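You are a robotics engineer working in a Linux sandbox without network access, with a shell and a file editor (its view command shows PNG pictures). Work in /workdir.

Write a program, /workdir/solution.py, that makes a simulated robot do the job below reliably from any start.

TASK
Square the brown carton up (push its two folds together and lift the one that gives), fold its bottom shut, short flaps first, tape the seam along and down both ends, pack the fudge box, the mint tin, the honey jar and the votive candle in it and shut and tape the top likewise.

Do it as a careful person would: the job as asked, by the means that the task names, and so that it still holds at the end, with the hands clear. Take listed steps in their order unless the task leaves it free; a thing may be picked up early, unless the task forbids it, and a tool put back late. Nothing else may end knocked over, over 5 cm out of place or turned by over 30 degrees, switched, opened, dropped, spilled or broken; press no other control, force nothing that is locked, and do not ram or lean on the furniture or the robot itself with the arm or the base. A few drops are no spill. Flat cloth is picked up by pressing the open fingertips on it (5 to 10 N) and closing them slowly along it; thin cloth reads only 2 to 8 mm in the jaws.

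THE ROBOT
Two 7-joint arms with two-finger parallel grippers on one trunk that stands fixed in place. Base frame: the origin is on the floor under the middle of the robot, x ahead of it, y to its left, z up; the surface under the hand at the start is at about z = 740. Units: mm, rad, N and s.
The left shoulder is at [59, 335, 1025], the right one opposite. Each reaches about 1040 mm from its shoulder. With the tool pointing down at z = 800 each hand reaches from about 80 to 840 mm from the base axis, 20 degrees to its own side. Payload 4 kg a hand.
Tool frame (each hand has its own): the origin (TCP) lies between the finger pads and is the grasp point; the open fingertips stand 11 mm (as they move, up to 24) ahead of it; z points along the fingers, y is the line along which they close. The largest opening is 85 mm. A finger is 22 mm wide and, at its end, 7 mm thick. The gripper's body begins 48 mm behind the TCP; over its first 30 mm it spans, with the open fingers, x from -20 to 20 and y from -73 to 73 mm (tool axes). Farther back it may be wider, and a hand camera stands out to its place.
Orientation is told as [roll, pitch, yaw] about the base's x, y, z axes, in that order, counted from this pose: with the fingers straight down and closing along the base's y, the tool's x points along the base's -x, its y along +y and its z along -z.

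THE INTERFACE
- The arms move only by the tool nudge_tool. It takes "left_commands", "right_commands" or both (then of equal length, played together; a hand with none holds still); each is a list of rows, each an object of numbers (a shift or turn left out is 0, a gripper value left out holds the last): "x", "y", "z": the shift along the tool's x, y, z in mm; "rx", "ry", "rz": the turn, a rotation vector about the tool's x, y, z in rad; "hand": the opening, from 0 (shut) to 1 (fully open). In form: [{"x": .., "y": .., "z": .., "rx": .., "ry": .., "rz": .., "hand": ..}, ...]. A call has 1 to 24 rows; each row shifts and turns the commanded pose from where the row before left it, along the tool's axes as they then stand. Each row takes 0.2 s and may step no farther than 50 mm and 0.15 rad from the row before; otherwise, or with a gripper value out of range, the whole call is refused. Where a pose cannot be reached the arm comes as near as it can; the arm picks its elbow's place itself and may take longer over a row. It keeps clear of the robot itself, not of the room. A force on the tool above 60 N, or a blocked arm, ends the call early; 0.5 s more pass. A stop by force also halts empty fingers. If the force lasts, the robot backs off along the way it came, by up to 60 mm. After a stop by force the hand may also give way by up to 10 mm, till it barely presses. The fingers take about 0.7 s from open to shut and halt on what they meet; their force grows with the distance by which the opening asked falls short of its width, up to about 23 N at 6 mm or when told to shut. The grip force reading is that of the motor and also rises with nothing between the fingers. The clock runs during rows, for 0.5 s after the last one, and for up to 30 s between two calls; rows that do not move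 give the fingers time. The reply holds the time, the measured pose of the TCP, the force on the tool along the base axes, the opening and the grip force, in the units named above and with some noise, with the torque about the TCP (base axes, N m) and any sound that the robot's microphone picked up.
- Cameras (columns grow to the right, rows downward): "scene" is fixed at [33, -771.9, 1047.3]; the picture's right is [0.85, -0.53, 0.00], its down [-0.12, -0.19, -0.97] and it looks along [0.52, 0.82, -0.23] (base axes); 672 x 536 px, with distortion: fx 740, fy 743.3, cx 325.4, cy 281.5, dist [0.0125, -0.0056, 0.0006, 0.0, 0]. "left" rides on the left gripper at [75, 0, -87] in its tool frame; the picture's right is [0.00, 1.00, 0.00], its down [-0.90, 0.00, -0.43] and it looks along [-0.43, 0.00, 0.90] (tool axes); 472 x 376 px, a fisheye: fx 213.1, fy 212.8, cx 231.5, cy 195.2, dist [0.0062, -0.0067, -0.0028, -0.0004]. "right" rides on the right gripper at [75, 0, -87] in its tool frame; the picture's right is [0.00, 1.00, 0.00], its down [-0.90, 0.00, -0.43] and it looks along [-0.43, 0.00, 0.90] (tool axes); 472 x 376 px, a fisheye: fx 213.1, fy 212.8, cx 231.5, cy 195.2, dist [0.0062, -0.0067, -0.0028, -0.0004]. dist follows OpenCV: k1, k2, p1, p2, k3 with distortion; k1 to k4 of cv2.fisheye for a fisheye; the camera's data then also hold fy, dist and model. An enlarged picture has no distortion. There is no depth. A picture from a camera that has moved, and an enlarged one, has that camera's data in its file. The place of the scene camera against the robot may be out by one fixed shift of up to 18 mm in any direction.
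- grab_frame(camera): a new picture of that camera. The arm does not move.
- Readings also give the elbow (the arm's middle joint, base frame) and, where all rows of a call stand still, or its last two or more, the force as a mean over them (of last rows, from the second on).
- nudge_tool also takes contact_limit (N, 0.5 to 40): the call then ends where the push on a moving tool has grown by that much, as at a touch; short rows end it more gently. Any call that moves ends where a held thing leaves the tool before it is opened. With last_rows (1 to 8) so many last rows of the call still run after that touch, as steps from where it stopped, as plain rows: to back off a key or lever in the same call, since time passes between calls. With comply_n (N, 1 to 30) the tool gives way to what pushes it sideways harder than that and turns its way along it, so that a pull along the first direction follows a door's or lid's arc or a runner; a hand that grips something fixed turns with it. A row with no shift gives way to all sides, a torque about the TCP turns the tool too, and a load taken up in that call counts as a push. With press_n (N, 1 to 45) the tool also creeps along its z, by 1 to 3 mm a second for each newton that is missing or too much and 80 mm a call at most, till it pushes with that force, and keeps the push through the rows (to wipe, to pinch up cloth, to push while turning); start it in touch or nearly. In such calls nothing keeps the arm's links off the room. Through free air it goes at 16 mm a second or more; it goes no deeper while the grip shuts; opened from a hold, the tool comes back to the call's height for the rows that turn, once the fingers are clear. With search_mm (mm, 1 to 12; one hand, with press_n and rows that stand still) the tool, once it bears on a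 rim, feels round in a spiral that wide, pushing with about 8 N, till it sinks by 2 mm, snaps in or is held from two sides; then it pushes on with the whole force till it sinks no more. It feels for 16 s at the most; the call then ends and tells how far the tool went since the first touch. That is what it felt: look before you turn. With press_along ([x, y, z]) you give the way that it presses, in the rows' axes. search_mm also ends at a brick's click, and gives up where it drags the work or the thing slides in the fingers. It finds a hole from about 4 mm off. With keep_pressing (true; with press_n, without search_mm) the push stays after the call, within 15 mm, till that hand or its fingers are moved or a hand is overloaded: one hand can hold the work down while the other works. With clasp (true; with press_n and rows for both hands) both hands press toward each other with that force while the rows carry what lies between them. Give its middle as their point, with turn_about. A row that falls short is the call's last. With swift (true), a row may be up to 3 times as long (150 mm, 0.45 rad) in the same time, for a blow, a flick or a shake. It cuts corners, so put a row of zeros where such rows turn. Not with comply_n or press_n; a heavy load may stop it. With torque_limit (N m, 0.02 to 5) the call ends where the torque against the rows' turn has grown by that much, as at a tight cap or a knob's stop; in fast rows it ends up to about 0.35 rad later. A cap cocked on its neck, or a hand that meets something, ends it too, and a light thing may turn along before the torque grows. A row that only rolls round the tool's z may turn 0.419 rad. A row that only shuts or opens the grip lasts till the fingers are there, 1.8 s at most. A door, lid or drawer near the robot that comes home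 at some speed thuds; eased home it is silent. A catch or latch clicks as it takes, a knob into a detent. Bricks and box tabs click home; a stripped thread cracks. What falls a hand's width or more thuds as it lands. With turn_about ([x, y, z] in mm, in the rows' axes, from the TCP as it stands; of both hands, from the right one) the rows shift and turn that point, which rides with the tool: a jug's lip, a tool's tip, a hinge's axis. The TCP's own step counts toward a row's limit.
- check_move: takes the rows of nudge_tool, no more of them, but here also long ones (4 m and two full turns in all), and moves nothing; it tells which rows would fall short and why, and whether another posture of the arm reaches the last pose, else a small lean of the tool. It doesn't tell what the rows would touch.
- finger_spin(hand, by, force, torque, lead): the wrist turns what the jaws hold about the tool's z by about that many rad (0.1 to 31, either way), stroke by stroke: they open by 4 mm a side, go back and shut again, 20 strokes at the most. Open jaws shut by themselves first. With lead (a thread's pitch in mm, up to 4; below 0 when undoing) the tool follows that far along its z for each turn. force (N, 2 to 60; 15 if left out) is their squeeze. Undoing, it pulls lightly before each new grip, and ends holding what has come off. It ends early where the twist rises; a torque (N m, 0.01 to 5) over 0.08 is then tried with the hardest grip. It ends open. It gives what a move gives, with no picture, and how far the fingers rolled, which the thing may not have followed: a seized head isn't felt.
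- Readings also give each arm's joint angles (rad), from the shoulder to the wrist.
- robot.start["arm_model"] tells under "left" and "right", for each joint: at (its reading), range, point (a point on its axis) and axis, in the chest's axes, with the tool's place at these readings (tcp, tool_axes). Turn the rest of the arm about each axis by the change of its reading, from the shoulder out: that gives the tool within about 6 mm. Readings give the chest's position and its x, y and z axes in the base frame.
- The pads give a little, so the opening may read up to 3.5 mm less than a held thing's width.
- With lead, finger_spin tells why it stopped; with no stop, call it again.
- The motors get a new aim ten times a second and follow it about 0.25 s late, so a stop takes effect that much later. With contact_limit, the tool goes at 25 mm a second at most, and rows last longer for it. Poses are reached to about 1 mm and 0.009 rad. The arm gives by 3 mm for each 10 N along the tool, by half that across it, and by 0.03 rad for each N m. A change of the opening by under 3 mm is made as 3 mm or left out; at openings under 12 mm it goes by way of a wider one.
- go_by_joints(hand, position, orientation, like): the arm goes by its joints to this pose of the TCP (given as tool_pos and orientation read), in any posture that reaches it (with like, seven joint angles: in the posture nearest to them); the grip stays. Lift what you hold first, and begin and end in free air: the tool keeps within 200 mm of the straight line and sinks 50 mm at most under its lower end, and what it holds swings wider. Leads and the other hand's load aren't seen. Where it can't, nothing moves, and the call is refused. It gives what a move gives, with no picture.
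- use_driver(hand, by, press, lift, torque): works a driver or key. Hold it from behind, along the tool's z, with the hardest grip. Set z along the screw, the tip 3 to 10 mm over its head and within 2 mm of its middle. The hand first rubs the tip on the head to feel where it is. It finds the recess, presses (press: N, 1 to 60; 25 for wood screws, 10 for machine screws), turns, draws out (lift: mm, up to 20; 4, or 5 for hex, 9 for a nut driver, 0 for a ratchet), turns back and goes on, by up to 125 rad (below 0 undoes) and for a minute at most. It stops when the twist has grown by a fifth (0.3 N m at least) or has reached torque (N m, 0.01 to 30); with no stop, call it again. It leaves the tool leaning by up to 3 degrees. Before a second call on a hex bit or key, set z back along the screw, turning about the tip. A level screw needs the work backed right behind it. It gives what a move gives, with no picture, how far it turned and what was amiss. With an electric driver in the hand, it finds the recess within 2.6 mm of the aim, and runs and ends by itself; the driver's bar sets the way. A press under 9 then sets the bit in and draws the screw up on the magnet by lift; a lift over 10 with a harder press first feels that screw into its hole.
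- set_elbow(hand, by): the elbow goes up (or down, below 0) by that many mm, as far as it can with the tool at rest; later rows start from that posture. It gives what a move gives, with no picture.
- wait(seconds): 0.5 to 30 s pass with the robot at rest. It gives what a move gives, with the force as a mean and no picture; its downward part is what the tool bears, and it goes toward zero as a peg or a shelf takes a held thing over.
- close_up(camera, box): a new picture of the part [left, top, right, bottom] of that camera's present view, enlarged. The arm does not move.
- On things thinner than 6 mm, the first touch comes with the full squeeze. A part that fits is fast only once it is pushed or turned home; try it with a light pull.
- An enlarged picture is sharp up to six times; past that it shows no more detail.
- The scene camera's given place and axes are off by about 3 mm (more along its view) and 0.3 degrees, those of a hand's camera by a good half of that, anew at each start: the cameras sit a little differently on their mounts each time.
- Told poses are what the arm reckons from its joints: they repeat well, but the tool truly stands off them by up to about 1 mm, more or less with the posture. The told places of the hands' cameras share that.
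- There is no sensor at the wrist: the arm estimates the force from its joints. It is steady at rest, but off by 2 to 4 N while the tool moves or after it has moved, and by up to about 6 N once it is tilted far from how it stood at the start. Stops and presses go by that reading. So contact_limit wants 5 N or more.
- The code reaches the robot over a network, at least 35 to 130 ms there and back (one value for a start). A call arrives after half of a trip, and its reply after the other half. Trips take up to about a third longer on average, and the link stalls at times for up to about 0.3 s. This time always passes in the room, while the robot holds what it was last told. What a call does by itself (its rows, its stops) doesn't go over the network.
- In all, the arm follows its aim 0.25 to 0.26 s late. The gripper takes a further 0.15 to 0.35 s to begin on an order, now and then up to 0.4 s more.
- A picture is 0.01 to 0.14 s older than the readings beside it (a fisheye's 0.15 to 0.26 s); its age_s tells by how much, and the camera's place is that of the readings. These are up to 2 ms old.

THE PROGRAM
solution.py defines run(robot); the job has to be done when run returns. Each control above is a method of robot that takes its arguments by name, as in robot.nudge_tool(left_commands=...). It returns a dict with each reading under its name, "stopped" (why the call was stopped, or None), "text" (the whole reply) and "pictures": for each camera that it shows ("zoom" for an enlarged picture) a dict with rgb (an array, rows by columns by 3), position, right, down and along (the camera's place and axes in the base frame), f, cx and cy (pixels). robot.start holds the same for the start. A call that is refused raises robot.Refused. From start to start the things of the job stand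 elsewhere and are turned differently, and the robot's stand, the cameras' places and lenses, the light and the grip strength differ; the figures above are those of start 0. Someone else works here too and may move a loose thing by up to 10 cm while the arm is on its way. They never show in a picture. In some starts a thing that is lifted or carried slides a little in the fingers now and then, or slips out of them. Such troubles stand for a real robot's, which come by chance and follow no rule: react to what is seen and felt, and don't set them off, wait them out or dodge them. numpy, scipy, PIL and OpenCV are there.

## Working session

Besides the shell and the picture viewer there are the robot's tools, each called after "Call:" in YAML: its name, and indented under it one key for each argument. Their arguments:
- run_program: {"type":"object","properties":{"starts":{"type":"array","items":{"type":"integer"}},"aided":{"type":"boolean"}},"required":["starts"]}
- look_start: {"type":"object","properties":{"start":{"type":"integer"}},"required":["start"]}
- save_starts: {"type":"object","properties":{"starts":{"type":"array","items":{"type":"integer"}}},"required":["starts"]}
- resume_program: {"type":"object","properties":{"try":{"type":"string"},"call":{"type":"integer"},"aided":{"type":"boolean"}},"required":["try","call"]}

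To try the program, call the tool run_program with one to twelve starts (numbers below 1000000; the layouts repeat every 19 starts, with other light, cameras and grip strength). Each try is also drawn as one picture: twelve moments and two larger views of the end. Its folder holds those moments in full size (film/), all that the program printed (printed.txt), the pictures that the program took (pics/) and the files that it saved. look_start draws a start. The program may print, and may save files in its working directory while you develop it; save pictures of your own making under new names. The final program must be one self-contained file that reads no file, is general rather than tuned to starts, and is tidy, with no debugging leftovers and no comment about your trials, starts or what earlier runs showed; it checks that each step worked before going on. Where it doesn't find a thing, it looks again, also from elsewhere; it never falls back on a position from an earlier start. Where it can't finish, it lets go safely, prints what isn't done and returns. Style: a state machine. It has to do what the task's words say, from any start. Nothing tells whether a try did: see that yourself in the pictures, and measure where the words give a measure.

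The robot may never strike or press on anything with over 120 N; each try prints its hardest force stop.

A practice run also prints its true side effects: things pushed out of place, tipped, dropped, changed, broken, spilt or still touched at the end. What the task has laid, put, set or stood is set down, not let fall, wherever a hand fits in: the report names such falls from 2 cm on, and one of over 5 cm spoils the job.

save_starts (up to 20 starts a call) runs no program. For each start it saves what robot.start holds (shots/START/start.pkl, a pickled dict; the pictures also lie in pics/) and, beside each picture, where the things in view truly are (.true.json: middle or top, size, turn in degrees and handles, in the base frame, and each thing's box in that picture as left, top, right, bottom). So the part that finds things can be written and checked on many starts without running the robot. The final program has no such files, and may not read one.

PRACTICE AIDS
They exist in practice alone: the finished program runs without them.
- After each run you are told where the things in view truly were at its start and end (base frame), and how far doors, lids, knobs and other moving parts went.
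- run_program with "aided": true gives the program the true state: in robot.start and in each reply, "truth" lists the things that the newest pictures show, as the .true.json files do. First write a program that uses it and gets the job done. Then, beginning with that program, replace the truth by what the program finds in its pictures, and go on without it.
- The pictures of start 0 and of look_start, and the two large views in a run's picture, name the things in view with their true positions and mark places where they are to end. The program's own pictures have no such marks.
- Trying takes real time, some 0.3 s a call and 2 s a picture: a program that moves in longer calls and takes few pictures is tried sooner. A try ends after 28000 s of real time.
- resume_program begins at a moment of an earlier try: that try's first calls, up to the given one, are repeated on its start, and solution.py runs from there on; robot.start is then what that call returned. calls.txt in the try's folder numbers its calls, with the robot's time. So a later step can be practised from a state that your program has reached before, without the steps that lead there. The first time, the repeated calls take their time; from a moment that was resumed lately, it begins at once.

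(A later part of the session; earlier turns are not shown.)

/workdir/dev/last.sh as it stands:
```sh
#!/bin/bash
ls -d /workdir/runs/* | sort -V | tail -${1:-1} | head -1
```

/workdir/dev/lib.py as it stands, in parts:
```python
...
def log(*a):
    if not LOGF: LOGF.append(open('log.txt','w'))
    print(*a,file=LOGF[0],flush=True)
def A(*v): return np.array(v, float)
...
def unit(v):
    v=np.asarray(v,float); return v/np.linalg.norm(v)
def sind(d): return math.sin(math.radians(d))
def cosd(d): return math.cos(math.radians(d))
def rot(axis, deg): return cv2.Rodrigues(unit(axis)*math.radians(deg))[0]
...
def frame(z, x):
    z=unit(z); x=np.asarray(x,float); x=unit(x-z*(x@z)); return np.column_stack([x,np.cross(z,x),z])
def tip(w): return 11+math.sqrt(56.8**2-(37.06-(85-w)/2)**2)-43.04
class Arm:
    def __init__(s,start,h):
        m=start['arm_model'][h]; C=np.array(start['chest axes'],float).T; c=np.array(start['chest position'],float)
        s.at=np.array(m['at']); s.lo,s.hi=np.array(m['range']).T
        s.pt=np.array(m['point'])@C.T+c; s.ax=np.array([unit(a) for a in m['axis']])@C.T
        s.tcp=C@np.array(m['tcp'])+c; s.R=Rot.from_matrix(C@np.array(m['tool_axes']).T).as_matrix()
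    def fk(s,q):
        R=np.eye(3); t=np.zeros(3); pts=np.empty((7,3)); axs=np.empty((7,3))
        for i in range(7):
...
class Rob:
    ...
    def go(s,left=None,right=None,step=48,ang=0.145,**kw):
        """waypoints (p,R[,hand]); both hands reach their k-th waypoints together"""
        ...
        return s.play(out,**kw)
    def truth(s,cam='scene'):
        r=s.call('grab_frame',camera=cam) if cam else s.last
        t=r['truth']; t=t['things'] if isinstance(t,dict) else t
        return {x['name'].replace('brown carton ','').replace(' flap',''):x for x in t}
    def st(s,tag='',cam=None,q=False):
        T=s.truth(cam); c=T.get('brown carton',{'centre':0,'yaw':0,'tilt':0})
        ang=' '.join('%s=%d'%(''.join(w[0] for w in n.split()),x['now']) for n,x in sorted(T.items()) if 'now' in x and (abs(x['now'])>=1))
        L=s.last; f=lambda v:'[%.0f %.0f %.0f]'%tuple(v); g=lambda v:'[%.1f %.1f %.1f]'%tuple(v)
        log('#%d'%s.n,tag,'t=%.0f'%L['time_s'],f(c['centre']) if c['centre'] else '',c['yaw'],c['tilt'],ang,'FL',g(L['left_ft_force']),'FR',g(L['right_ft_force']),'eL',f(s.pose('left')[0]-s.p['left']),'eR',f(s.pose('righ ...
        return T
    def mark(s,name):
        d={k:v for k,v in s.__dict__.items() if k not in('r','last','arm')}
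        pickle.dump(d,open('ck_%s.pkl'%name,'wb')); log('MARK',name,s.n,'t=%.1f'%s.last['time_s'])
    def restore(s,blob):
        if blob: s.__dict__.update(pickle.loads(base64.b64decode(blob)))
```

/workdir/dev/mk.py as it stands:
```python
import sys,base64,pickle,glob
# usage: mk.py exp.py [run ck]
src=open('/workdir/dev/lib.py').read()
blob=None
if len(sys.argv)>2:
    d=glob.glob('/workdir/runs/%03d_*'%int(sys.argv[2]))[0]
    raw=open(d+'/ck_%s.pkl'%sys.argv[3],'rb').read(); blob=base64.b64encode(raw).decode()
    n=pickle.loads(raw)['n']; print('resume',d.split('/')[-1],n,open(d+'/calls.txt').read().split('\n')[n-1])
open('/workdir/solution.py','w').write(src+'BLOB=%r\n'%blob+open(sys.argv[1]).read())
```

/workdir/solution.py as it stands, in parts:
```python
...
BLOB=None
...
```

Call:
run_program:
  starts: [0]
  aided: true

```text
start 0: the program ran to its end; ended at 42 s after 22 calls; force stops 0; side effects: favor carton is still touched; favor carton back bottom is still touched; picture: runs/013_start0/film.png
truly, at the start (base frame, mm): brown carton middle [431.0, -118.0, 742.0], turned -86.0 degrees; fudge box middle [534.0, 71.0, 755.0], turned -25.0 degrees; brown carton inside top [386.0, -121.0, 818.0], turned -86.0 degrees; mint tin middle [408.0, 101.0, 752.0], turned 139.0 degrees; honey jar middle [459.0, 184.0, 761.0], turned -97.0 degrees; votive candle middle [539.0, 175.0, 759.0], turned -90.0 degrees; brown carton back top flap middle [530.0, -261.0, 751.0], turned to 0.0 degrees (shut 90.0, open 0.0); brown carton back wall middle [442.0, -268.0, 751.0], turned to 178.0 degrees (shut 90.0, open 0.0); brown carton right top flap middle [529.0, -296.0, 744.0], turned to -0.0 degrees (shut 90.0, open 0.0); brown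 carton right wall middle [444.0, -303.0, 744.0], turned to 2.0 degrees (shut 90.0, open 0.0); brown carton front top flap middle [519.0, -112.0, 742.0], turned to 0.0 degrees (shut 90.0, open 0.0); brown carton left top flap middle [513.0, -77.0, 748.0], turned to 0.0 degrees (shut 90.0, open 0.0); brown carton left wall middle [428.0, -83.0, 748.0], turned to 2.0 degrees (shut 90.0, open 0.0); brown carton back bottom flap middle [353.0, -274.0, 751.0], turned to 0.0 degrees (shut 90.0, open 0.0); brown carton right bottom flap middle [360.0, -309.0, 744.0], turned to -0.0 degrees (shut 90.0, open 0.0); brown carton front bottom flap middle [342.0, -125.0, 742.0], turned to 0.0 degrees (shut 90.0, open 0.0)
truly, at the end (base frame, mm): brown carton middle [376.0, -93.0, 885.0], turned -157.0 degrees; fudge box middle [534.0, 71.0, 755.0], turned -25.0 degrees; brown carton inside top [328.0, -158.0, 921.0], turned -157.0 degrees; mint tin middle [408.0, 101.0, 752.0], turned 139.0 degrees; honey jar middle [459.0, 184.0, 761.0], turned -97.0 degrees; votive candle middle [539.0, 175.0, 759.0], turned -90.0 degrees; brown carton back bottom flap middle [327.0, -168.0, 1036.0], turned to 2.5 degrees (shut 90.0, open 0.0); brown carton left wall middle [439.0, -119.0, 1041.0], turned to 130.9 degrees (shut 90.0, open 0.0); brown carton back wall middle [406.0, -188.0, 1001.0], turned to 49.1 degrees (shut 90.0, open 0.0); brown carton left bottom flap middle [363.0, -101.0, 1075.0], turned to -1.4 degrees (shut 90.0, open 0.0); brown carton left top flap middle [515.0, -136.0, 1007.0], turned to 0.0 degrees (shut 90.0, open 0.0); brown carton front bottom flap middle [296.0, -76.0, 920.0], turned to 1.4 degrees (shut 90.0, open 0.0); brown carton front top flap middle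 [456.0, -111.0, 850.0], turned to 0.7 degrees (shut 90.0, open 0.0); brown carton back top flap middle [486.0, -205.0, 966.0], turned to -0.0 degrees (shut 90.0, open 0.0); brown carton right bottom flap middle [267.0, -145.0, 878.0], turned to -0.6 degrees (shut 90.0, open 0.0); brown carton right wall middle [343.0, -162.0, 845.0], turned to 130.9 degrees (shut 90.0, open 0.0)
truly, parts that move: brown carton back top flap turns from 90 (shut) to 0 (open) degrees: 0 at the start, 0 to 0 on the way, -0 at the end; brown carton back wall turns from 90 (shut) to 0 (open) degrees: 178 at the start, 45 to 178 on the way, 49.1 at the end; brown carton right top flap turns from 90 (shut) to 0 (open) degrees: -0 at the start, -0 to 0.2 on the way, 0.2 at the end; brown carton right wall turns from 90 (shut) to 0 (open) degrees: 2 at the start, 2 to 135 on the way, 130.9 at the end; brown carton front top flap turns from 90 (shut) to 0 (open) degrees: 0 at the start, 0 to 0.7 on the way, 0.7 at the end; brown carton left top flap turns from 90 (shut) to 0 (open) degrees: 0 at the start, 0 to 0 on the way, 0 at the end; brown carton left wall turns from 90 (shut) to 0 (open) degrees: 2 at the start, 2 to 135.1 on the way, 130.9 at the end; brown carton back bottom flap turns from 90 (shut) to 0 (open) degrees: 0 at the start, 0 to 10.3 on the way, 2.5 at the end
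```

```bash
cd /workdir; cat $(dev/last.sh)/log.txt
```

```text
#2 over t=8 [431 -118 742] -86.0 0 bw=178 lw=2 rw=2 FL [0.7 0.9 0.5] FR [-0.6 1.8 0.0] eL [1 -1 0] eR [0 0 -1] [ 0.9   0.75  0.33  1.79 -0.47  0.64 -1.92] [-0.11  0.65  0.09  2.02 -0.12  0.48 -1.21]
#4 d8 t=11 [431 -118 751] -86.0 2 bw=178 lw=2 rw=2 FL [0.8 14.1 -1.7] FR [1.0 -12.0 -0.6] eL [1 8 -2] eR [1 -7 -0]
#5 d14 t=12 [432 -117 747] -86.0 3 bw=175 lw=4 rw=4 FL [-0.5 23.4 -0.7] FR [0.6 -23.2 1.2] eL [1 14 -4] eR [2 -13 -0]
#6 20 t=14 [431 -115 778] -86.0 19 bw=158 lw=21 rw=21 FL [0.5 12.3 2.2] FR [1.9 -14.4 0.5] eL [2 6 -0] eR [1 -6 -0]
#7 85 t=18 [433 -92 853] -88.0 86 bw=92 lw=87 rw=87 FL [-3.3 4.8 9.0] FR [4.2 -4.6 -0.3] eL [-1 -0 6] eR [1 -2 -0]
#8 press t=22 [434 -98 853] 94.0 93 bw=85 lw=94 rw=94 FL [-2.8 6.1 18.6] FR [0.2 -10.5 1.0] eL [1 -1 15] eR [2 -4 -0]
   TXT stopped in row 3 (left hand): the held thing left the tool; the commanded pose is now the measured one
STOP stopped in row 3 (left hand): the held thing left the tool; the commanded pose is now the measured one
#10 right away t=23 [448 -131 865] -82.0 73 bw=113 lw=66 rw=66 FL [0.4 1.6 -0.5] FR [0.8 -1.3 -0.2] eL [0 0 0] eR [0 0 0] [ 0.79  0.45  0.24  1.73 -0.76  0.78 -1.74] [-0.33  0.59 -0.2   1.99 -0.27  0.66 -1.12]
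MARK held 10 t=23.2
#11 over t=26 [433 -133 850] -112.0 79 bw=45 fb=2 lw=135 rw=135 FL [5.0 17.2 -13.6] FR [-5.1 -16.3 10.7] eL [4 11 -10] eR [-1 -6 5] [ 0.79  0.45  0.24  1.74 -0.74  0.76 -1.72] [-0.02  0.02 -0.26  2.01 -0.23  1.07 -1.65]
#12 a 20 t=27 [436 -128 849] -119.0 80 bb=2 bw=45 fb=2 lw=135 rw=135 FL [6.1 20.2 -11.5] FR [-7.0 -18.4 16.2] eL [6 13 -9] eR [-1 -7 7]
#13 a 40 t=28 [444 -122 850] -117.0 81 bb=4 bw=45 fb=3 lb=-1 lw=135 rw=135 FL [8.2 21.1 -11.6] FR [-8.3 -23.0 19.3] eL [8 14 -9] eR [-1 -7 8]
#14 a 0 t=30 [426 -139 858] -131.0 74 bb=2 bw=45 fb=3 lw=135 rw=135 FL [7.6 16.6 -1.1] FR [-5.8 -14.7 -2.5] eL [7 10 -0] eR [-6 -6 -2]
#15 a 60 t=32 [453 -115 850] -114.0 82 bb=6 bw=45 fb=3 lb=-2 lw=135 rw=135 FL [11.1 22.9 -11.7] FR [-15.3 -26.7 21.9] eL [11 16 -8] eR [-4 -7 8]
#16 a 0 t=34 [422 -141 858] -134.0 70 bb=3 bw=45 fb=3 lw=135 rw=135 FL [9.0 18.5 -0.2] FR [-9.8 -15.8 -3.0] eL [8 11 0] eR [-6 -7 -3]
#17 a 85 t=36 [464 -99 851] -103.0 84 bb=10 bw=45 fb=1 lb=-5 lw=135 rw=135 FL [13.6 28.8 -12.5] FR [-17.3 -30.5 20.8] eL [13 20 -9] eR [-3 -10 8]
#18 pic t=36 [464 -99 851] -103.0 84 bb=10 bw=45 fb=1 lb=-5 lw=135 rw=135 FL [13.6 28.8 -12.5] FR [-17.3 -30.5 20.8] eL [13 20 -9] eR [-3 -10 8]
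#19 a 10 t=38 [427 -137 857] -134.0 73 bb=6 bw=45 fb=1 lb=-2 lw=135 rw=135 FL [9.3 18.2 0.3] FR [-8.7 -15.5 -3.0] eL [9 10 1] eR [-7 -6 -4]
#20 free t=39 [368 -171 862] -144.0 52 bb=3 bw=45 fb=1 lw=135 rw=135 FL [2.1 5.5 -1.9] FR [-2.2 -1.5 -0.1] eL [1 2 -1] eR [-2 -0 -0]
#22 released t=42 [376 -93 885] -157.0 76 bb=2 bw=49 fb=1 lb=-1 lw=130 rw=130 FL [1.1 1.5 -1.2] FR [-0.8 0.9 -2.0] eL [-0 -0 -0] eR [-0 0 -1]
MARK locked 22 t=42.1
```

View /workdir/runs/013_start0/film.png

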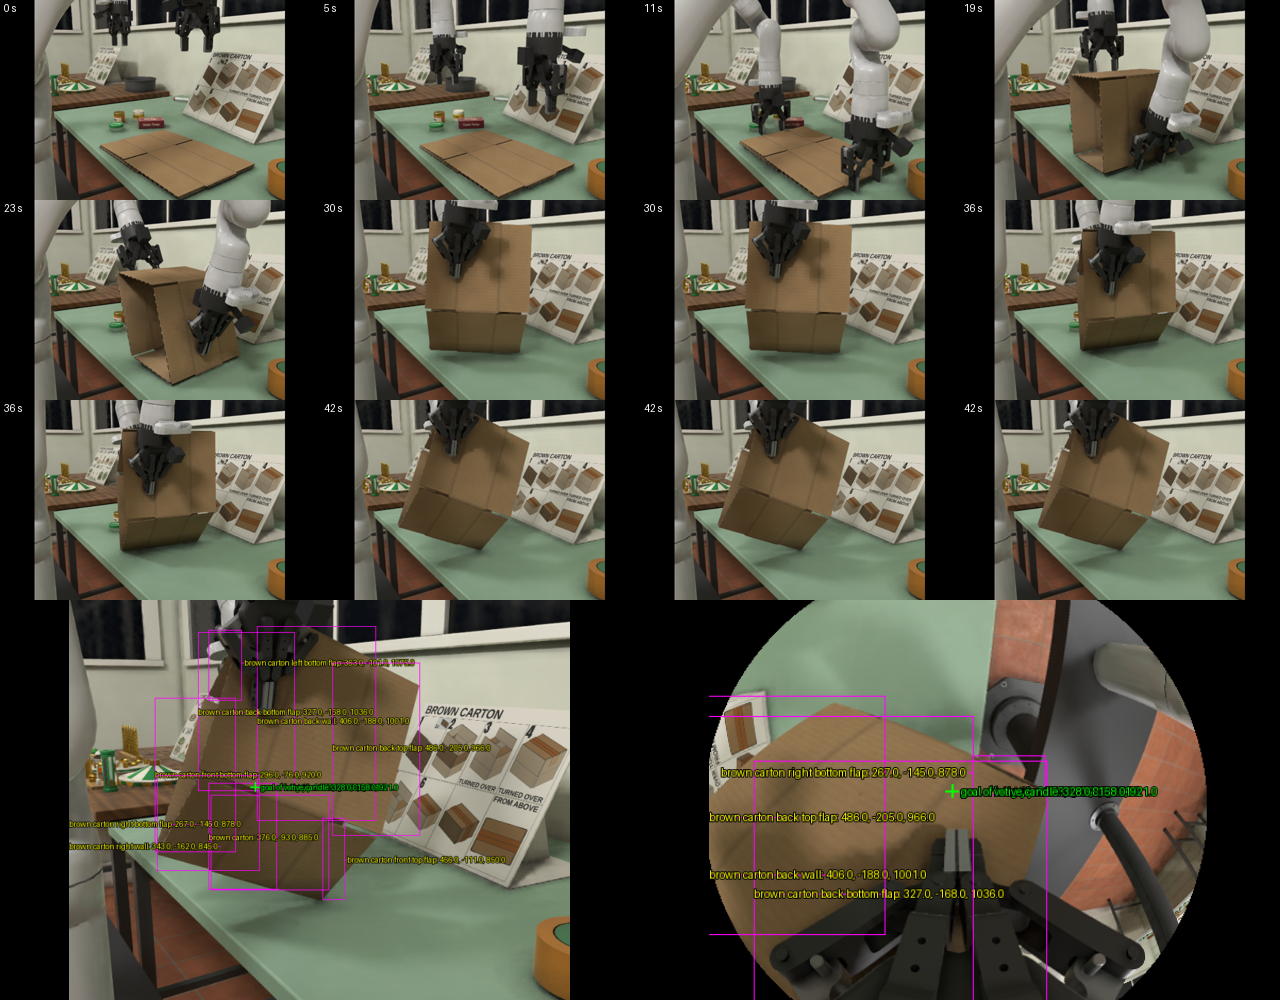

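```bash
cd /workdir; cat > dev/e2.py <<'E'
def run(robot):
    b=Rob(robot); a=4
    eu=A(cosd(a),sind(a),0); ev=np.cross(Z,eu); o=A(431,-118,740)
    P=lambda u,v,z:o+eu*u+ev*v+Z*z
    Rl=rot(eu,-4)@frame(-Z,ev); Rr=frame(-Z,-ev)
    L=lambda v,z,R=Rl:(P(0,v,z)-R[:,2]*tip(68)+R[:,0]*11,R,None)
    Rt=lambda v,z,R=Rr:(P(0,v,z)-R[:,2]*tip(68)+R[:,0]*11+Z*22*max(0,-R[2,0]),R,None)
    vb=15
    R=rot(eu,-30)@frame(-Z,ev)
    b.p['left'],b.R['left'],_=L(vb+2,210,R)
    b.p['right'],b.R['right'],_=Rt(vb-150+4*0.61-3.5,0,rot(eu,18)@Rr)
    def st(t):
        b.st(t); log('    w',b.last['left_width'],b.last['right_width'],b.last['left_gripper_force'],b.last['right_gripper_force'])
    st('start')
    for i in range(6):
        if not b.go(right=[(b.p['right']-ev*3,None)]): break
        st('out')
    b.go(right=[(None,None,1.0)]); st('open')
    b.go(right=[(b.p['right']-ev*30+Z*30,None)]); st('away')
E
python3 dev/mk.py dev/e2.py
```

```text
(no output)
```

Call:
resume_program:
  try: "013_start0"
  call: 8
  aided: true

```text
start 0: the program ran to its end; ended at 27 s after 6 calls; force stops 0; side effects: favor carton is still touched; favor carton back is still touched; picture: runs/014_start0/film.png
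truly, at the start (base frame, mm): brown carton middle [431.0, -118.0, 742.0], turned -86.0 degrees; fudge box middle [534.0, 71.0, 755.0], turned -25.0 degrees; brown carton inside top [386.0, -121.0, 818.0], turned -86.0 degrees; mint tin middle [408.0, 101.0, 752.0], turned 139.0 degrees; honey jar middle [459.0, 184.0, 761.0], turned -97.0 degrees; votive candle middle [539.0, 175.0, 759.0], turned -90.0 degrees; brown carton back top flap middle [530.0, -261.0, 751.0], turned to 0.0 degrees (shut 90.0, open 0.0); brown carton back wall middle [442.0, -268.0, 751.0], turned to 178.0 degrees (shut 90.0, open 0.0); brown carton right top flap middle [529.0, -296.0, 744.0], turned to -0.0 degrees (shut 90.0, open 0.0); brown carton right wall middle [444.0, -303.0, 744.0], turned to 2.0 degrees (shut 90.0, open 0.0); brown carton front top flap middle [519.0, -112.0, 742.0], turned to 0.0 degrees (shut 90.0, open 0.0); brown carton left top flap middle [513.0, -77.0, 748.0], turned to 0.0 degrees (shut 90.0, open 0.0); brown carton left wall middle [428.0, -83.0, 748.0], turned to 2.0 degrees (shut 90.0, open 0.0); brown carton back bottom flap middle [353.0, -274.0, 751.0], turned to 0.0 degrees (shut 90.0, open 0.0); brown carton right bottom flap middle [360.0, -309.0, 744.0], turned to -0.0 degrees (shut 90.0, open 0.0); brown carton front bottom flap middle [342.0, -125.0, 742.0], turned to 0.0 degrees (shut 90.0, open 0.0)
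truly, at the end (base frame, mm): brown carton middle [434.0, -126.0, 859.0], turned -86.0 degrees; fudge box middle [534.0, 71.0, 755.0], turned -25.0 degrees; brown carton inside top [395.0, -203.0, 878.0], turned -86.0 degrees; mint tin middle [408.0, 101.0, 752.0], turned 139.0 degrees; honey jar middle [459.0, 184.0, 761.0], turned -97.0 degrees; votive candle middle [539.0, 175.0, 759.0], turned -90.0 degrees; brown carton back wall middle [444.0, -279.0, 851.0], turned to 107.7 degrees (shut 90.0, open 0.0); brown carton left wall middle [438.0, -176.0, 963.0], turned to 72.3 degrees (shut 90.0, open 0.0); brown carton right wall middle [441.0, -230.0, 746.0], turned to 72.3 degrees (shut 90.0, open 0.0); brown carton back bottom flap middle [356.0, -285.0, 851.0], turned to 0.0 degrees (shut 90.0, open 0.0); brown carton back top flap middle [533.0, -273.0, 851.0], turned to 0.0 degrees (shut 90.0, open 0.0); brown carton left bottom flap middle [353.0, -182.0, 963.0], turned to 0.0 degrees (shut 90.0, open 0.0); brown carton right bottom flap middle [356.0, -235.0, 746.0], turned to 0.1 degrees (shut 90.0, open 0.0); brown carton right top flap middle [526.0, -224.0, 746.0], turned to 0.2 degrees (shut 90.0, open 0.0); brown carton left top flap middle [522.0, -171.0, 963.0], turned to 0.0 degrees (shut 90.0, open 0.0); brown carton front bottom flap middle [346.0, -132.0, 859.0], turned to 0.0 degrees (shut 90.0, open 0.0)
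truly, parts that move: brown carton back top flap turns from 90 (shut) to 0 (open) degrees: 0 at the start, 0 to 0 on the way, 0 at the end; brown carton back wall turns from 90 (shut) to 0 (open) degrees: 178 at the start, 85.2 to 178 on the way, 107.7 at the end; brown carton right top flap turns from 90 (shut) to 0 (open) degrees: -0 at the start, -0 to 0.2 on the way, 0.2 at the end; brown carton right wall turns from 90 (shut) to 0 (open) degrees: 2 at the start, 2 to 94.8 on the way, 72.3 at the end; brown carton front top flap turns from 90 (shut) to 0 (open) degrees: 0 at the start, 0 to 0 on the way, 0 at the end; brown carton left top flap turns from 90 (shut) to 0 (open) degrees: 0 at the start, 0 to 0 on the way, 0 at the end; brown carton left wall turns from 90 (shut) to 0 (open) degrees: 2 at the start, 2 to 94.8 on the way, 72.3 at the end; brown carton back bottom flap turns from 90 (shut) to 0 (open) degrees: 0 at the start, 0 to 0 on the way, 0 at the end
```

```bash
cd /workdir; cat $(dev/last.sh)/log.txt
```

```text
#0 start t=22 [434 -98 853] 94.0 93 bw=85 lw=94 rw=94 FL [-2.8 6.1 18.6] FR [0.2 -10.5 1.0] eL [1 -1 15] eR [2 -5 -0]
    w 62.5 68.4 8.1 0.1
#1 out t=23 [434 -97 853] 94.0 93 bw=85 lw=94 rw=94 FL [-2.5 4.5 17.0] FR [1.6 -6.6 1.3] eL [1 -1 12] eR [1 -2 -0]
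    w 70.0 68.4 6.6 0.4
#2 out t=24 [434 -98 853] 93.0 93 bw=85 lw=94 rw=94 FL [-2.1 3.4 16.1] FR [2.2 -2.8 1.2] eL [1 -2 12] eR [1 0 -0]
    w 70.4 68.4 6.0 0.9
#3 out t=24 [434 -98 853] 93.0 93 bw=86 lw=93 rw=93 FL [-1.3 2.3 15.0] FR [0.7 0.4 2.2] eL [1 -2 12] eR [0 1 -0]
    w 70.0 68.8 5.3 0.8
   TXT stopped in row 1 (left hand): the held thing left the tool; the commanded pose is now the measured one
STOP stopped in row 1 (left hand): the held thing left the tool; the commanded pose is now the measured one
#5 open t=26 [433 -103 856] 95.0 90 bw=90 lw=89 rw=89 FL [0.3 2.5 -1.4] FR [1.9 0.4 -2.3] eL [-0 0 0] eR [0 0 0]
    w 66.8 85.1 0.3 0.0
#6 away t=27 [434 -126 859] -86.0 76 bw=107 lw=72 rw=72 FL [0.9 2.4 -1.5] FR [2.5 -0.6 -0.9] eL [-0 0 -0] eR [-1 -0 0]
    w 66.8 85.1 0.1 0.1
```

```bash
cd /workdir; python3 - <<'E'
s=open('dev/lib.py').read()
s=s.replace("""'eR',f(s.pose('right')[0]-s.p['right']),""","""'eR',f(s.pose('right')[0]-s.p['right']),'g %.0f/%.0f %.0f/%.0f'%(L['left_width'],L['left_gripper_force'],L['right_width'],L['right_gripper_force']),""")
s=s.replace("class Arm:","class Halt(Exception): pass\nclass Arm:")
s=s.replace("""    def truth(s""","""    def must(s,*a,**k):
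        if not s.go(*a,**k): s.st('halt','scene',True); raise Halt()
    def truth(s""")
s+='''def run(robot):
    b=Rob(robot); b.restore(BLOB)
    try: main(b)
    except Halt: log('HALT')
'''
open('dev/lib.py','w').write(s)
E
cat > dev/e1.py <<'E'
def main(b):
    T=b.truth(None); c=T['brown carton']; a=c['yaw']+90
    eu=A(cosd(a),sind(a),0); ev=np.cross(Z,eu); o=A(*c['centre'][:2],740)
    b.eu,b.ev,b.o=eu,ev,o
    P=lambda u,v,z:o+eu*u+ev*v+Z*z
    Rl=rot(eu,-4)@frame(-Z,ev); Rr=frame(-Z,-ev)
    L=lambda v,z,R=Rl:(P(0,v,z)-R[:,2]*tip(0)+R[:,0]*11,R,0)
    Rt=lambda v,z,R=Rr:(P(0,v,z)-R[:,2]*tip(68)+R[:,0]*11+Z*22*max(0,-R[2,0]),R,0.8)
    b.must(left=[L(120,120),L(120,15)],right=[Rt(-270,120),Rt(-270,15)]); b.st('over',q=True)
    b.must(left=[L(116,1.5),L(106,1.5)],right=[Rt(-266,0),Rt(-256,0)],step=6)
    b.must(left=[L(102,16.5)],right=[Rt(-252,0)],step=5); b.st('d8')
    b.must(left=[L(96,16.5)],right=[Rt(-246,0)],step=5); b.st('d14')
    def pose(th,sq,vb):
        a=A(vb+220*cosd(th),3.5+220*sind(th)); c=A(vb-150,3.5); d=unit(c-a)
        a=a+d*sq*(0.5+0.5*abs(d[0]))
        return a,c[0]+sq*abs(d[0])
    wl,wr=[],[]
    for th,sq,vb,tr,tl in ((8,14,-110,0,4),(12,10,-108,0,4),(20,6,-100,0,4),(30,4,-85,0,4),(45,4,-55,0,8),(60,4,-25,5,15),(75,4,0,14,25),(83,4,15,20,32)):
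        R=rot(eu,tr)@Rr; a,c=pose(th,sq,vb)
        wl.append(L(a[0],a[1]-3.5,rot(eu,-tl)@frame(-Z,ev))); wr.append(Rt(c-3.5*sind(th),0,R))
    b.must(left=wl[:3],right=wr[:3],step=8); b.st('20')
    b.must(left=wl[3:],right=wr[3:],step=14); b.st('83')
    b.mark('up')
    vb=15
    R=rot(eu,-32)@frame(-Z,ev)
    b.must(left=[(b.p['left']-Z*6,None)],step=5); b.st('press')
    b.must(right=[(b.p['right']-ev*15,None),(b.p['right']-ev*50+Z*30,None),(P(0,vb-230,290),Rr,0)]); T=b.st('right away')
    b.must(left=[L(vb+10,210,R)],step=5); T=b.st('square','scene',q=True)
    b.mark('held')
    h=np.array(T['left bottom']['pivot']); log(h,P(-46.5,vb-75,223.5))
    def F(a,r=50,extra=0):
        R=rot(eu,20)@frame(-Z,-ev)
        d=-eu*cosd(a)-Z*sind(a); n=Z*cosd(a)-eu*sind(a)
        c=h+ev*30+d*r+n*(3.5+extra)
        return (c-R[:,2]*tip(0)-eu*7*sind(a),R,0)
    b.must(right=[F(0,50,40),F(0,50,10)]); b.st('over',q=True)
    def arc(a0,a1):
        b.must(right=[F(a) for a in np.linspace(a0,a1,int(abs(a1-a0)/10)+2)[1:]]); b.st('a %d'%a1)
    arc(0,20); arc(20,40); arc(40,0); arc(0,60); arc(60,0); arc(0,85); b.st('pic','scene'); arc(85,10)
    b.must(right=[F(10,50,60)]); b.st('free')
    b.must(left=[(b.p['left']+Z*5,None),(b.p['left']+Z*15+ev*5,None),(b.p['left']+Z*40+ev*40,None)],step=5); b.st('released','scene')
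    b.mark('locked')
E
python3 dev/mk.py dev/e1.py
```

```text
(no output)
```

Call:
run_program:
  starts: [0]
  aided: true

```text
start 0: the program ran to its end; ended at 41 s after 23 calls; force stops 0; side effects: none; picture: runs/015_start0/film.png
truly, at the start (base frame, mm): brown carton middle [431.0, -118.0, 742.0], turned -86.0 degrees; fudge box middle [534.0, 71.0, 755.0], turned -25.0 degrees; brown carton inside top [386.0, -121.0, 818.0], turned -86.0 degrees; mint tin middle [408.0, 101.0, 752.0], turned 139.0 degrees; honey jar middle [459.0, 184.0, 761.0], turned -97.0 degrees; votive candle middle [539.0, 175.0, 759.0], turned -90.0 degrees; brown carton back top flap middle [530.0, -261.0, 751.0], turned to 0.0 degrees (shut 90.0, open 0.0); brown carton back wall middle [442.0, -268.0, 751.0], turned to 178.0 degrees (shut 90.0, open 0.0); brown carton right top flap middle [529.0, -296.0, 744.0], turned to -0.0 degrees (shut 90.0, open 0.0); brown carton right wall middle [444.0, -303.0, 744.0], turned to 2.0 degrees (shut 90.0, open 0.0); brown carton front top flap middle [519.0, -112.0, 742.0], turned to 0.0 degrees (shut 90.0, open 0.0); brown carton left top flap middle [513.0, -77.0, 748.0], turned to 0.0 degrees (shut 90.0, open 0.0); brown carton left wall middle [428.0, -83.0, 748.0], turned to 2.0 degrees (shut 90.0, open 0.0); brown carton back bottom flap middle [353.0, -274.0, 751.0], turned to 0.0 degrees (shut 90.0, open 0.0); brown carton right bottom flap middle [360.0, -309.0, 744.0], turned to -0.0 degrees (shut 90.0, open 0.0); brown carton front bottom flap middle [342.0, -125.0, 742.0], turned to 0.0 degrees (shut 90.0, open 0.0)
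truly, at the end (base frame, mm): brown carton middle [428.0, -104.0, 742.0], turned -86.0 degrees; fudge box middle [534.0, 71.0, 755.0], turned -25.0 degrees; brown carton inside top [383.0, -107.0, 818.0], turned -86.0 degrees; mint tin middle [408.0, 101.0, 752.0], turned 139.0 degrees; honey jar middle [459.0, 184.0, 761.0], turned -97.0 degrees; votive candle middle [539.0, 175.0, 759.0], turned -90.0 degrees; brown carton left wall middle [424.0, -57.0, 785.0], turned to 32.2 degrees (shut 90.0, open 0.0); brown carton back bottom flap middle [348.0, -237.0, 826.0], turned to -0.0 degrees (shut 90.0, open 0.0); brown carton left top flap middle [509.0, -51.0, 785.0], turned to 0.1 degrees (shut 90.0, open 0.0); brown carton left bottom flap middle [340.0, -62.0, 785.0], turned to 0.1 degrees (shut 90.0, open 0.0); brown carton back wall middle [436.0, -231.0, 826.0], turned to 147.8 degrees (shut 90.0, open 0.0); brown carton back top flap middle [525.0, -224.0, 826.0], turned to -0.0 degrees (shut 90.0, open 0.0); brown carton front top flap middle [516.0, -98.0, 742.0], turned to 0.1 degrees (shut 90.0, open 0.0); brown carton front bottom flap middle [339.0, -110.0, 742.0], turned to 0.1 degrees (shut 90.0, open 0.0); brown carton right bottom flap middle [355.0, -284.0, 782.0], turned to 0.1 degrees (shut 90.0, open 0.0); brown carton right wall middle [440.0, -278.0, 782.0], turned to 32.2 degrees (shut 90.0, open 0.0)
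truly, parts that move: brown carton back top flap turns from 90 (shut) to 0 (open) degrees: 0 at the start, 0 to 0 on the way, -0 at the end; brown carton back wall turns from 90 (shut) to 0 (open) degrees: 178 at the start, 91.1 to 178 on the way, 147.8 at the end; brown carton right top flap turns from 90 (shut) to 0 (open) degrees: -0 at the start, -0 to 0.1 on the way, 0.1 at the end; brown carton right wall turns from 90 (shut) to 0 (open) degrees: 2 at the start, 2 to 88.9 on the way, 32.2 at the end; brown carton front top flap turns from 90 (shut) to 0 (open) degrees: 0 at the start, 0 to 0.1 on the way, 0.1 at the end; brown carton left top flap turns from 90 (shut) to 0 (open) degrees: 0 at the start, 0 to 0.1 on the way, 0.1 at the end; brown carton left wall turns from 90 (shut) to 0 (open) degrees: 2 at the start, 2 to 88.9 on the way, 32.2 at the end; brown carton back bottom flap turns from 90 (shut) to 0 (open) degrees: 0 at the start, 0 to 0 on the way, -0 at the end
```

```bash
cd /workdir; cat $(dev/last.sh)/log.txt
```

```text
#2 over t=9 [431 -118 742] -86.0 0 bw=178 lw=2 rw=2 FL [0.6 1.1 0.6] FR [0.3 1.3 -0.2] eL [1 -1 -0] eR [0 -0 -1] g 0/18 68/0 [ 0.9   0.74  0.33  1.79 -0.45  0.65 -1.94] [-0.11  0.65  0.09  2.02 -0.12  0.48 -1.21]
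#4 d8 t=12 [431 -117 750] -86.0 2 bw=178 lw=2 rw=2 FL [0.3 13.4 -1.7] FR [1.0 -13.8 3.4] eL [1 8 -3] eR [1 -7 -0] g 0/13 68/0
#5 d14 t=12 [432 -117 747] -86.0 3 bw=175 lw=4 rw=4 FL [-0.1 22.0 0.0] FR [2.4 -23.1 2.5] eL [2 14 -4] eR [1 -13 -0] g 0/13 68/1
#6 20 t=15 [431 -115 777] -86.0 19 bw=159 lw=20 rw=21 FL [-0.4 12.4 1.7] FR [1.4 -13.0 1.4] eL [2 6 -1] eR [1 -6 -0] g 0/13 68/1
#7 83 t=18 [429 -93 852] -86.0 83 bw=91 lw=88 rw=88 FL [0.2 4.8 7.8] FR [1.2 -7.4 -0.6] eL [2 -1 6] eR [1 -2 -0] g 0/13 69/1
MARK up 7 t=18.0
#8 press t=19 [429 -93 852] -86.0 83 bw=91 lw=88 rw=88 FL [-1.0 5.7 14.0] FR [0.9 -7.7 0.3] eL [2 -1 11] eR [1 -2 -0] g 0/13 69/2
#9 right away t=21 [429 -93 852] -86.0 83 bw=97 lw=83 rw=83 FL [-0.6 4.9 14.4] FR [1.7 -0.4 0.0] eL [2 -1 12] eR [-0 -1 -0] g 0/14 0/18
#11 square t=22 [430 -101 853] -86.0 87 bw=92 lw=87 rw=87 FL [-1.5 4.1 15.8] FR [1.7 -0.7 -0.2] eL [2 -1 12] eR [-0 -0 -1] g 0/13 0/18 [ 0.73  0.4   0.21  1.77 -0.81  0.79 -1.65] [-0.11  0.21 -0.13  1.67  0.03  1.26 -1.52]
MARK held 11 t=22.3
[ 388. -176.  965.] [ 388.8 -181.1  963.5]
#12 over t=24 [428 -104 742] -86.0 0 bw=147 lw=32 rw=32 FL [0.8 1.3 -0.5] FR [0.7 -1.6 0.9] eL [1 -0 -0] eR [-1 0 -1] g 0/18 0/18 [ 0.74  0.42  0.21  1.77 -0.81  0.78 -1.66] [-0.01  0.05 -0.25  2.04 -0.39  1.03 -1.54]
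#13 a 20 t=25 [428 -104 742] -86.0 0 bw=147 lw=32 rw=32 FL [1.2 1.6 -1.2] FR [-1.1 -0.8 -1.5] eL [1 -1 0] eR [-0 0 -0] g 0/19 0/18
#14 a 40 t=26 [428 -104 742] -86.0 0 bw=147 lw=32 rw=32 FL [1.0 1.6 -1.1] FR [-2.0 -3.3 -0.3] eL [1 -0 -0] eR [-0 -1 -1] g 0/18 0/18
#15 a 0 t=28 [428 -104 742] -86.0 0 bw=147 lw=32 rw=32 FL [1.1 1.6 -1.2] FR [0.9 -0.2 -1.5] eL [1 -0 -0] eR [0 -0 -1] g 0/18 0/18
#16 a 60 t=30 [428 -104 742] -86.0 0 bw=147 lw=32 rw=32 FL [1.2 1.5 -1.2] FR [0.0 0.6 -0.9] eL [1 -0 0] eR [0 -0 -0] g 0/18 0/18
#17 a 0 t=32 [428 -104 742] -86.0 0 bw=147 lw=32 rw=32 FL [1.1 1.5 -1.1] FR [-0.3 -0.6 -1.3] eL [1 -0 -0] eR [0 -0 -0] g 0/18 0/18
#18 a 85 t=34 [428 -104 742] -86.0 0 bw=147 lw=32 rw=32 FL [1.1 1.3 -1.2] FR [0.4 -1.8 -1.6] eL [1 -1 0] eR [0 -0 -1] g 0/18 0/18
#19 pic t=34 [428 -104 742] -86.0 0 bw=147 lw=32 rw=32 FL [1.1 1.3 -1.2] FR [0.4 -1.8 -1.6] eL [1 -1 0] eR [0 -0 -1] g 0/18 0/18
#20 a 10 t=36 [428 -104 742] -86.0 0 bw=147 lw=32 rw=32 FL [1.2 1.5 -1.2] FR [-0.9 -0.6 -1.2] eL [1 -1 -0] eR [-0 -1 -0] g 0/19 0/18
#21 free t=37 [428 -104 742] -86.0 0 bw=147 lw=32 rw=32 FL [1.4 1.7 -1.4] FR [-1.0 -0.7 -0.4] eL [1 -1 -0] eR [-1 -1 -0] g 0/19 0/18
#23 released t=40 [428 -104 742] -86.0 0 bw=147 lw=32 rw=32 FL [-0.2 1.1 -0.4] FR [-1.5 -1.5 -0.8] eL [0 -1 -0] eR [-0 -1 -0] g 0/18 0/18
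MARK locked 23 t=40.5
```

View /workdir/runs/015_start0/film.png

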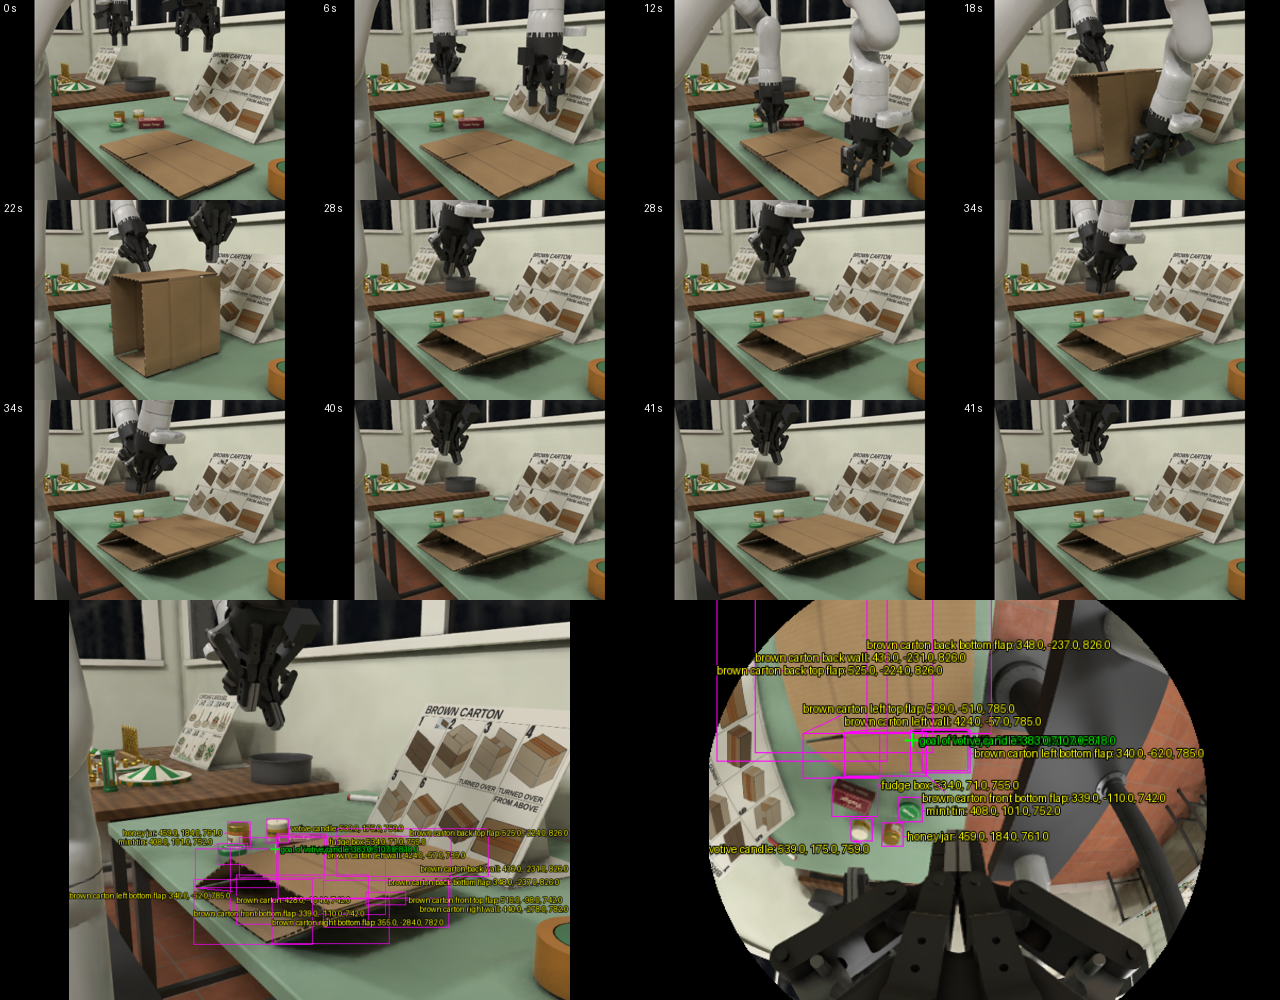

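```bash
cd /workdir; python3 - <<'E'
s=open('dev/e1.py').read()
s=s.replace("(45,4,-55,0,8),(60,4,-25,5,15),(75,4,0,14,25),(83,4,15,20,32)","(45,4,-55,0,4),(60,4,-25,5,4),(75,4,0,14,4),(83,4,15,20,4)")
i=s.index("    vb=15")
s=s[:i]+'''    vb=15
    R=rot(eu,25)@frame(-Z,-ev)
    Tp=lambda v,z:(P(15,v,z)-R[:,2]*tip(0)-R[:,0]*11,R,0)
    b.must(right=[(b.p['right']-ev*15,None),(b.p['right']-ev*40+Z*30,None),Tp(vb-170,265),Tp(vb-95,245)]); T=b.st('right over')
    b.must(right=[Tp(vb-95,216)],step=10); T=b.st('pressed')
    b.must(left=[(b.p['left']+Z*6+ev*3,None),(b.p['left']+Z*40+ev*10,None)],step=15); T=b.st('left off')
    b.must(right=[Tp(vb-95-220*cosd(T['right wall']['now']),216)],step=10); T=b.st('square','scene',q=True)
    b.mark('held')
    h=np.array(T['left bottom']['pivot']); log(h,P(-46.5,vb-75,223.5))
    def F(a,r=50,extra=0):
        R=rot(eu,-15)@frame(-Z,ev)
        d=-eu*cosd(a)-Z*sind(a); n=Z*cosd(a)-eu*sind(a)
        c=h+d*r+n*(3.5+extra)
        return (c-R[:,2]*tip(0)-eu*7*min(1,a/10),R,0)
    b.must(left=[F(0,50,35),F(0,50,10)]); b.st('over',q=True)
    def arc(a0,a1):
        b.must(left=[F(a) for a in np.linspace(a0,a1,int(abs(a1-a0)/10)+2)[1:]]); b.st('a %d'%a1)
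    arc(0,20); arc(20,40); arc(40,0); arc(0,60); arc(60,0); arc(0,85); b.st('pic','scene'); arc(85,10)
    b.must(left=[F(10,50,60)]); b.st('free')
    b.must(right=[(b.p['right']+Z*5+ev*8,None),(b.p['right']+Z*15+ev*15,None),(b.p['right']+Z*40,None)],step=5); b.st('released','scene')
    b.mark('locked')
'''
open('dev/e1.py','w').write(s)
E
python3 dev/mk.py dev/e1.py
```

```text
(no output)
```

Call:
run_program:
  starts: [0]
  aided: true

```text
start 0: the program ran to its end; ended at 43 s after 24 calls; force stops 0; side effects: none; picture: runs/016_start0/film.png
truly, at the start (base frame, mm): brown carton middle [431.0, -118.0, 742.0], turned -86.0 degrees; fudge box middle [534.0, 71.0, 755.0], turned -25.0 degrees; brown carton inside top [386.0, -121.0, 818.0], turned -86.0 degrees; mint tin middle [408.0, 101.0, 752.0], turned 139.0 degrees; honey jar middle [459.0, 184.0, 761.0], turned -97.0 degrees; votive candle middle [539.0, 175.0, 759.0], turned -90.0 degrees; brown carton back top flap middle [530.0, -261.0, 751.0], turned to 0.0 degrees (shut 90.0, open 0.0); brown carton back wall middle [442.0, -268.0, 751.0], turned to 178.0 degrees (shut 90.0, open 0.0); brown carton right top flap middle [529.0, -296.0, 744.0], turned to -0.0 degrees (shut 90.0, open 0.0); brown carton right wall middle [444.0, -303.0, 744.0], turned to 2.0 degrees (shut 90.0, open 0.0); brown carton front top flap middle [519.0, -112.0, 742.0], turned to 0.0 degrees (shut 90.0, open 0.0); brown carton left top flap middle [513.0, -77.0, 748.0], turned to 0.0 degrees (shut 90.0, open 0.0); brown carton left wall middle [428.0, -83.0, 748.0], turned to 2.0 degrees (shut 90.0, open 0.0); brown carton back bottom flap middle [353.0, -274.0, 751.0], turned to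 0.0 degrees (shut 90.0, open 0.0); brown carton right bottom flap middle [360.0, -309.0, 744.0], turned to -0.0 degrees (shut 90.0, open 0.0); brown carton front bottom flap middle [342.0, -125.0, 742.0], turned to 0.0 degrees (shut 90.0, open 0.0)
truly, at the end (base frame, mm): brown carton middle [438.0, -87.0, 850.0], turned -89.0 degrees; fudge box middle [534.0, 71.0, 755.0], turned -25.0 degrees; brown carton inside top [395.0, -163.0, 868.0], turned -89.0 degrees; mint tin middle [408.0, 101.0, 752.0], turned 139.0 degrees; honey jar middle [459.0, 184.0, 761.0], turned -97.0 degrees; votive candle middle [539.0, 175.0, 759.0], turned -90.0 degrees; brown carton left wall middle [439.0, -138.0, 959.0], turned to 76.1 degrees (shut 90.0, open 0.0); brown carton left bottom flap middle [361.0, -140.0, 938.0], turned to 32.6 degrees (shut 90.0, open 0.0); brown carton left top flap middle [524.0, -136.0, 959.0], turned to 0.0 degrees (shut 90.0, open 0.0); brown carton back wall middle [442.0, -241.0, 851.0], turned to 103.9 degrees (shut 90.0, open 0.0); brown carton back top flap middle [531.0, -239.0, 851.0], turned to 0.0 degrees (shut 90.0, open 0.0); brown carton back bottom flap middle [353.0, -243.0, 851.0], turned to 0.0 degrees (shut 90.0, open 0.0); brown carton front bottom flap middle [349.0, -86.0, 849.0], turned to -6.2 degrees (shut 90.0, open 0.0); brown carton front top flap middle [527.0, -85.0, 850.0], turned to 0.0 degrees (shut 90.0, open 0.0); brown carton right wall middle [441.0, -191.0, 742.0], turned to 76.1 degrees (shut 90.0, open 0.0); brown carton right top flap middle [526.0, -188.0, 743.0], turned to 1.3 degrees (shut 90.0, open 0.0)
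truly, parts that move: brown carton back top flap turns from 90 (shut) to 0 (open) degrees: 0 at the start, 0 to 0 on the way, 0 at the end; brown carton back wall turns from 90 (shut) to 0 (open) degrees: 178 at the start, 88.3 to 178 on the way, 103.9 at the end; brown carton right top flap turns from 90 (shut) to 0 (open) degrees: -0 at the start, -0 to 1.3 on the way, 1.3 at the end; brown carton right wall turns from 90 (shut) to 0 (open) degrees: 2 at the start, 2 to 91.7 on the way, 76.1 at the end; brown carton front top flap turns from 90 (shut) to 0 (open) degrees: 0 at the start, 0 to 0 on the way, 0 at the end; brown carton left top flap turns from 90 (shut) to 0 (open) degrees: 0 at the start, 0 to 0 on the way, 0 at the end; brown carton left wall turns from 90 (shut) to 0 (open) degrees: 2 at the start, 2 to 91.7 on the way, 76.1 at the end; brown carton back bottom flap turns from 90 (shut) to 0 (open) degrees: 0 at the start, 0 to 0 on the way, 0 at the end
```

```bash
cd /workdir; tail -n +5 $(dev/last.sh)/log.txt
```

```text
#7 83 t=18 [430 -92 852] -86.0 83 bw=91 lw=88 rw=88 FL [0.3 3.8 6.3] FR [-1.0 -4.4 1.5] eL [2 -0 5] eR [1 -3 -0] g 0/13 69/1
MARK up 7 t=17.8
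#8 right over t=20 [430 -93 852] -86.0 82 bw=97 lw=82 rw=82 FL [0.5 3.1 5.5] FR [0.5 0.3 0.4] eL [2 -1 5] eR [0 0 -1] g 0/13 0/18
#9 pressed t=22 [430 -92 852] -87.0 82 bw=98 lw=81 rw=81 FL [0.7 4.9 5.6] FR [-1.8 -0.6 19.2] eL [2 1 5] eR [0 2 8] g 0/14 0/13
#10 left off t=23 [430 -91 852] -87.0 81 bw=98 lw=81 rw=81 FL [0.2 0.1 -0.7] FR [-1.1 2.2 17.9] eL [1 -0 1] eR [0 3 7] g 0/19 0/13
#12 square t=24 [431 -109 854] 106.0 91 bw=89 lw=90 rw=90 FL [0.3 -0.3 -0.7] FR [-2.3 -0.6 24.4] eL [0 0 1] eR [0 1 10] g 0/18 0/13 [ 1.05  0.53  0.46  1.27 -0.29  1.35 -2.23] [-0.33  0.33 -0.33  1.76 -0.37  1.12 -1.31]
MARK held 12 t=24.2
[ 390. -190.  966.] [ 388.8 -181.1  963.5]
#13 over t=26 [431 -109 854] 109.0 91 bw=89 lw=90 rw=90 FL [-1.0 2.1 -0.4] FR [-2.0 -0.9 23.5] eL [2 -0 -0] eR [1 1 10] g 0/19 0/12 [ 1.25  0.55  0.43  1.32 -0.41  1.12 -2.41] [-0.33  0.33 -0.33  1.76 -0.37  1.12 -1.31]
#14 a 20 t=28 [431 -109 853] 97.0 91 bw=89 lb=14 lw=90 rw=90 FL [1.2 0.9 5.6] FR [-2.6 -0.4 24.1] eL [2 -1 4] eR [0 1 10] g 0/18 0/13
#15 a 40 t=29 [431 -109 854] 98.0 91 bw=89 lb=33 lw=90 rw=90 FL [-1.0 1.6 4.9] FR [-2.2 0.0 23.6] eL [1 -1 4] eR [0 1 10] g 0/19 0/14
#16 a 0 t=31 [431 -109 854] 108.0 91 bw=89 lb=13 lw=90 rw=90 FL [1.3 2.0 -1.1] FR [-2.6 0.1 23.3] eL [1 -1 1] eR [1 1 10] g 0/19 0/13
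#17 a 60 t=33 [432 -109 854] 113.0 91 bw=89 lb=53 lw=90 rw=90 FL [-3.1 2.0 4.9] FR [-2.8 0.1 22.0] eL [-1 -1 2] eR [1 1 10] g 0/19 0/13
#18 a 0 t=35 [431 -109 854] 106.0 91 bw=89 lb=24 lw=90 rw=90 FL [0.2 1.1 -0.1] FR [-5.4 0.3 22.0] eL [1 0 1] eR [1 1 10] g 0/19 0/13
#19 a 85 t=38 [439 -109 854] 125.0 92 bw=88 lb=65 lw=91 rw=91 FL [-14.7 4.1 10.8] FR [3.9 -3.1 21.4] eL [-8 -2 7] eR [5 -2 10] g 0/18 0/13
#20 pic t=38 [439 -109 854] 124.0 92 bw=88 lb=65 lw=91 rw=91 FL [-14.7 4.1 10.8] FR [3.9 -3.1 21.4] eL [-8 -2 7] eR [5 -2 10] g 0/18 0/13
#21 a 10 t=40 [437 -108 854] 95.0 91 bw=89 lb=32 lw=91 rw=91 FL [1.0 0.4 -1.4] FR [-0.5 1.4 23.3] eL [1 -1 1] eR [2 1 10] g 0/18 0/13
#22 free t=41 [437 -108 854] 95.0 91 bw=89 lb=32 lw=91 rt=1 rw=91 FL [0.7 0.5 -0.2] FR [-0.6 1.4 23.4] eL [1 0 1] eR [2 1 10] g 0/18 0/13
#24 released t=43 [438 -87 850] -89.0 76 bw=103 fb=-6 lb=32 lw=76 rt=1 rw=76 FL [0.7 0.9 -0.3] FR [-0.4 1.0 0.3] eL [1 -0 0] eR [0 0 -1] g 0/18 0/18
MARK locked 24 t=43.4
```

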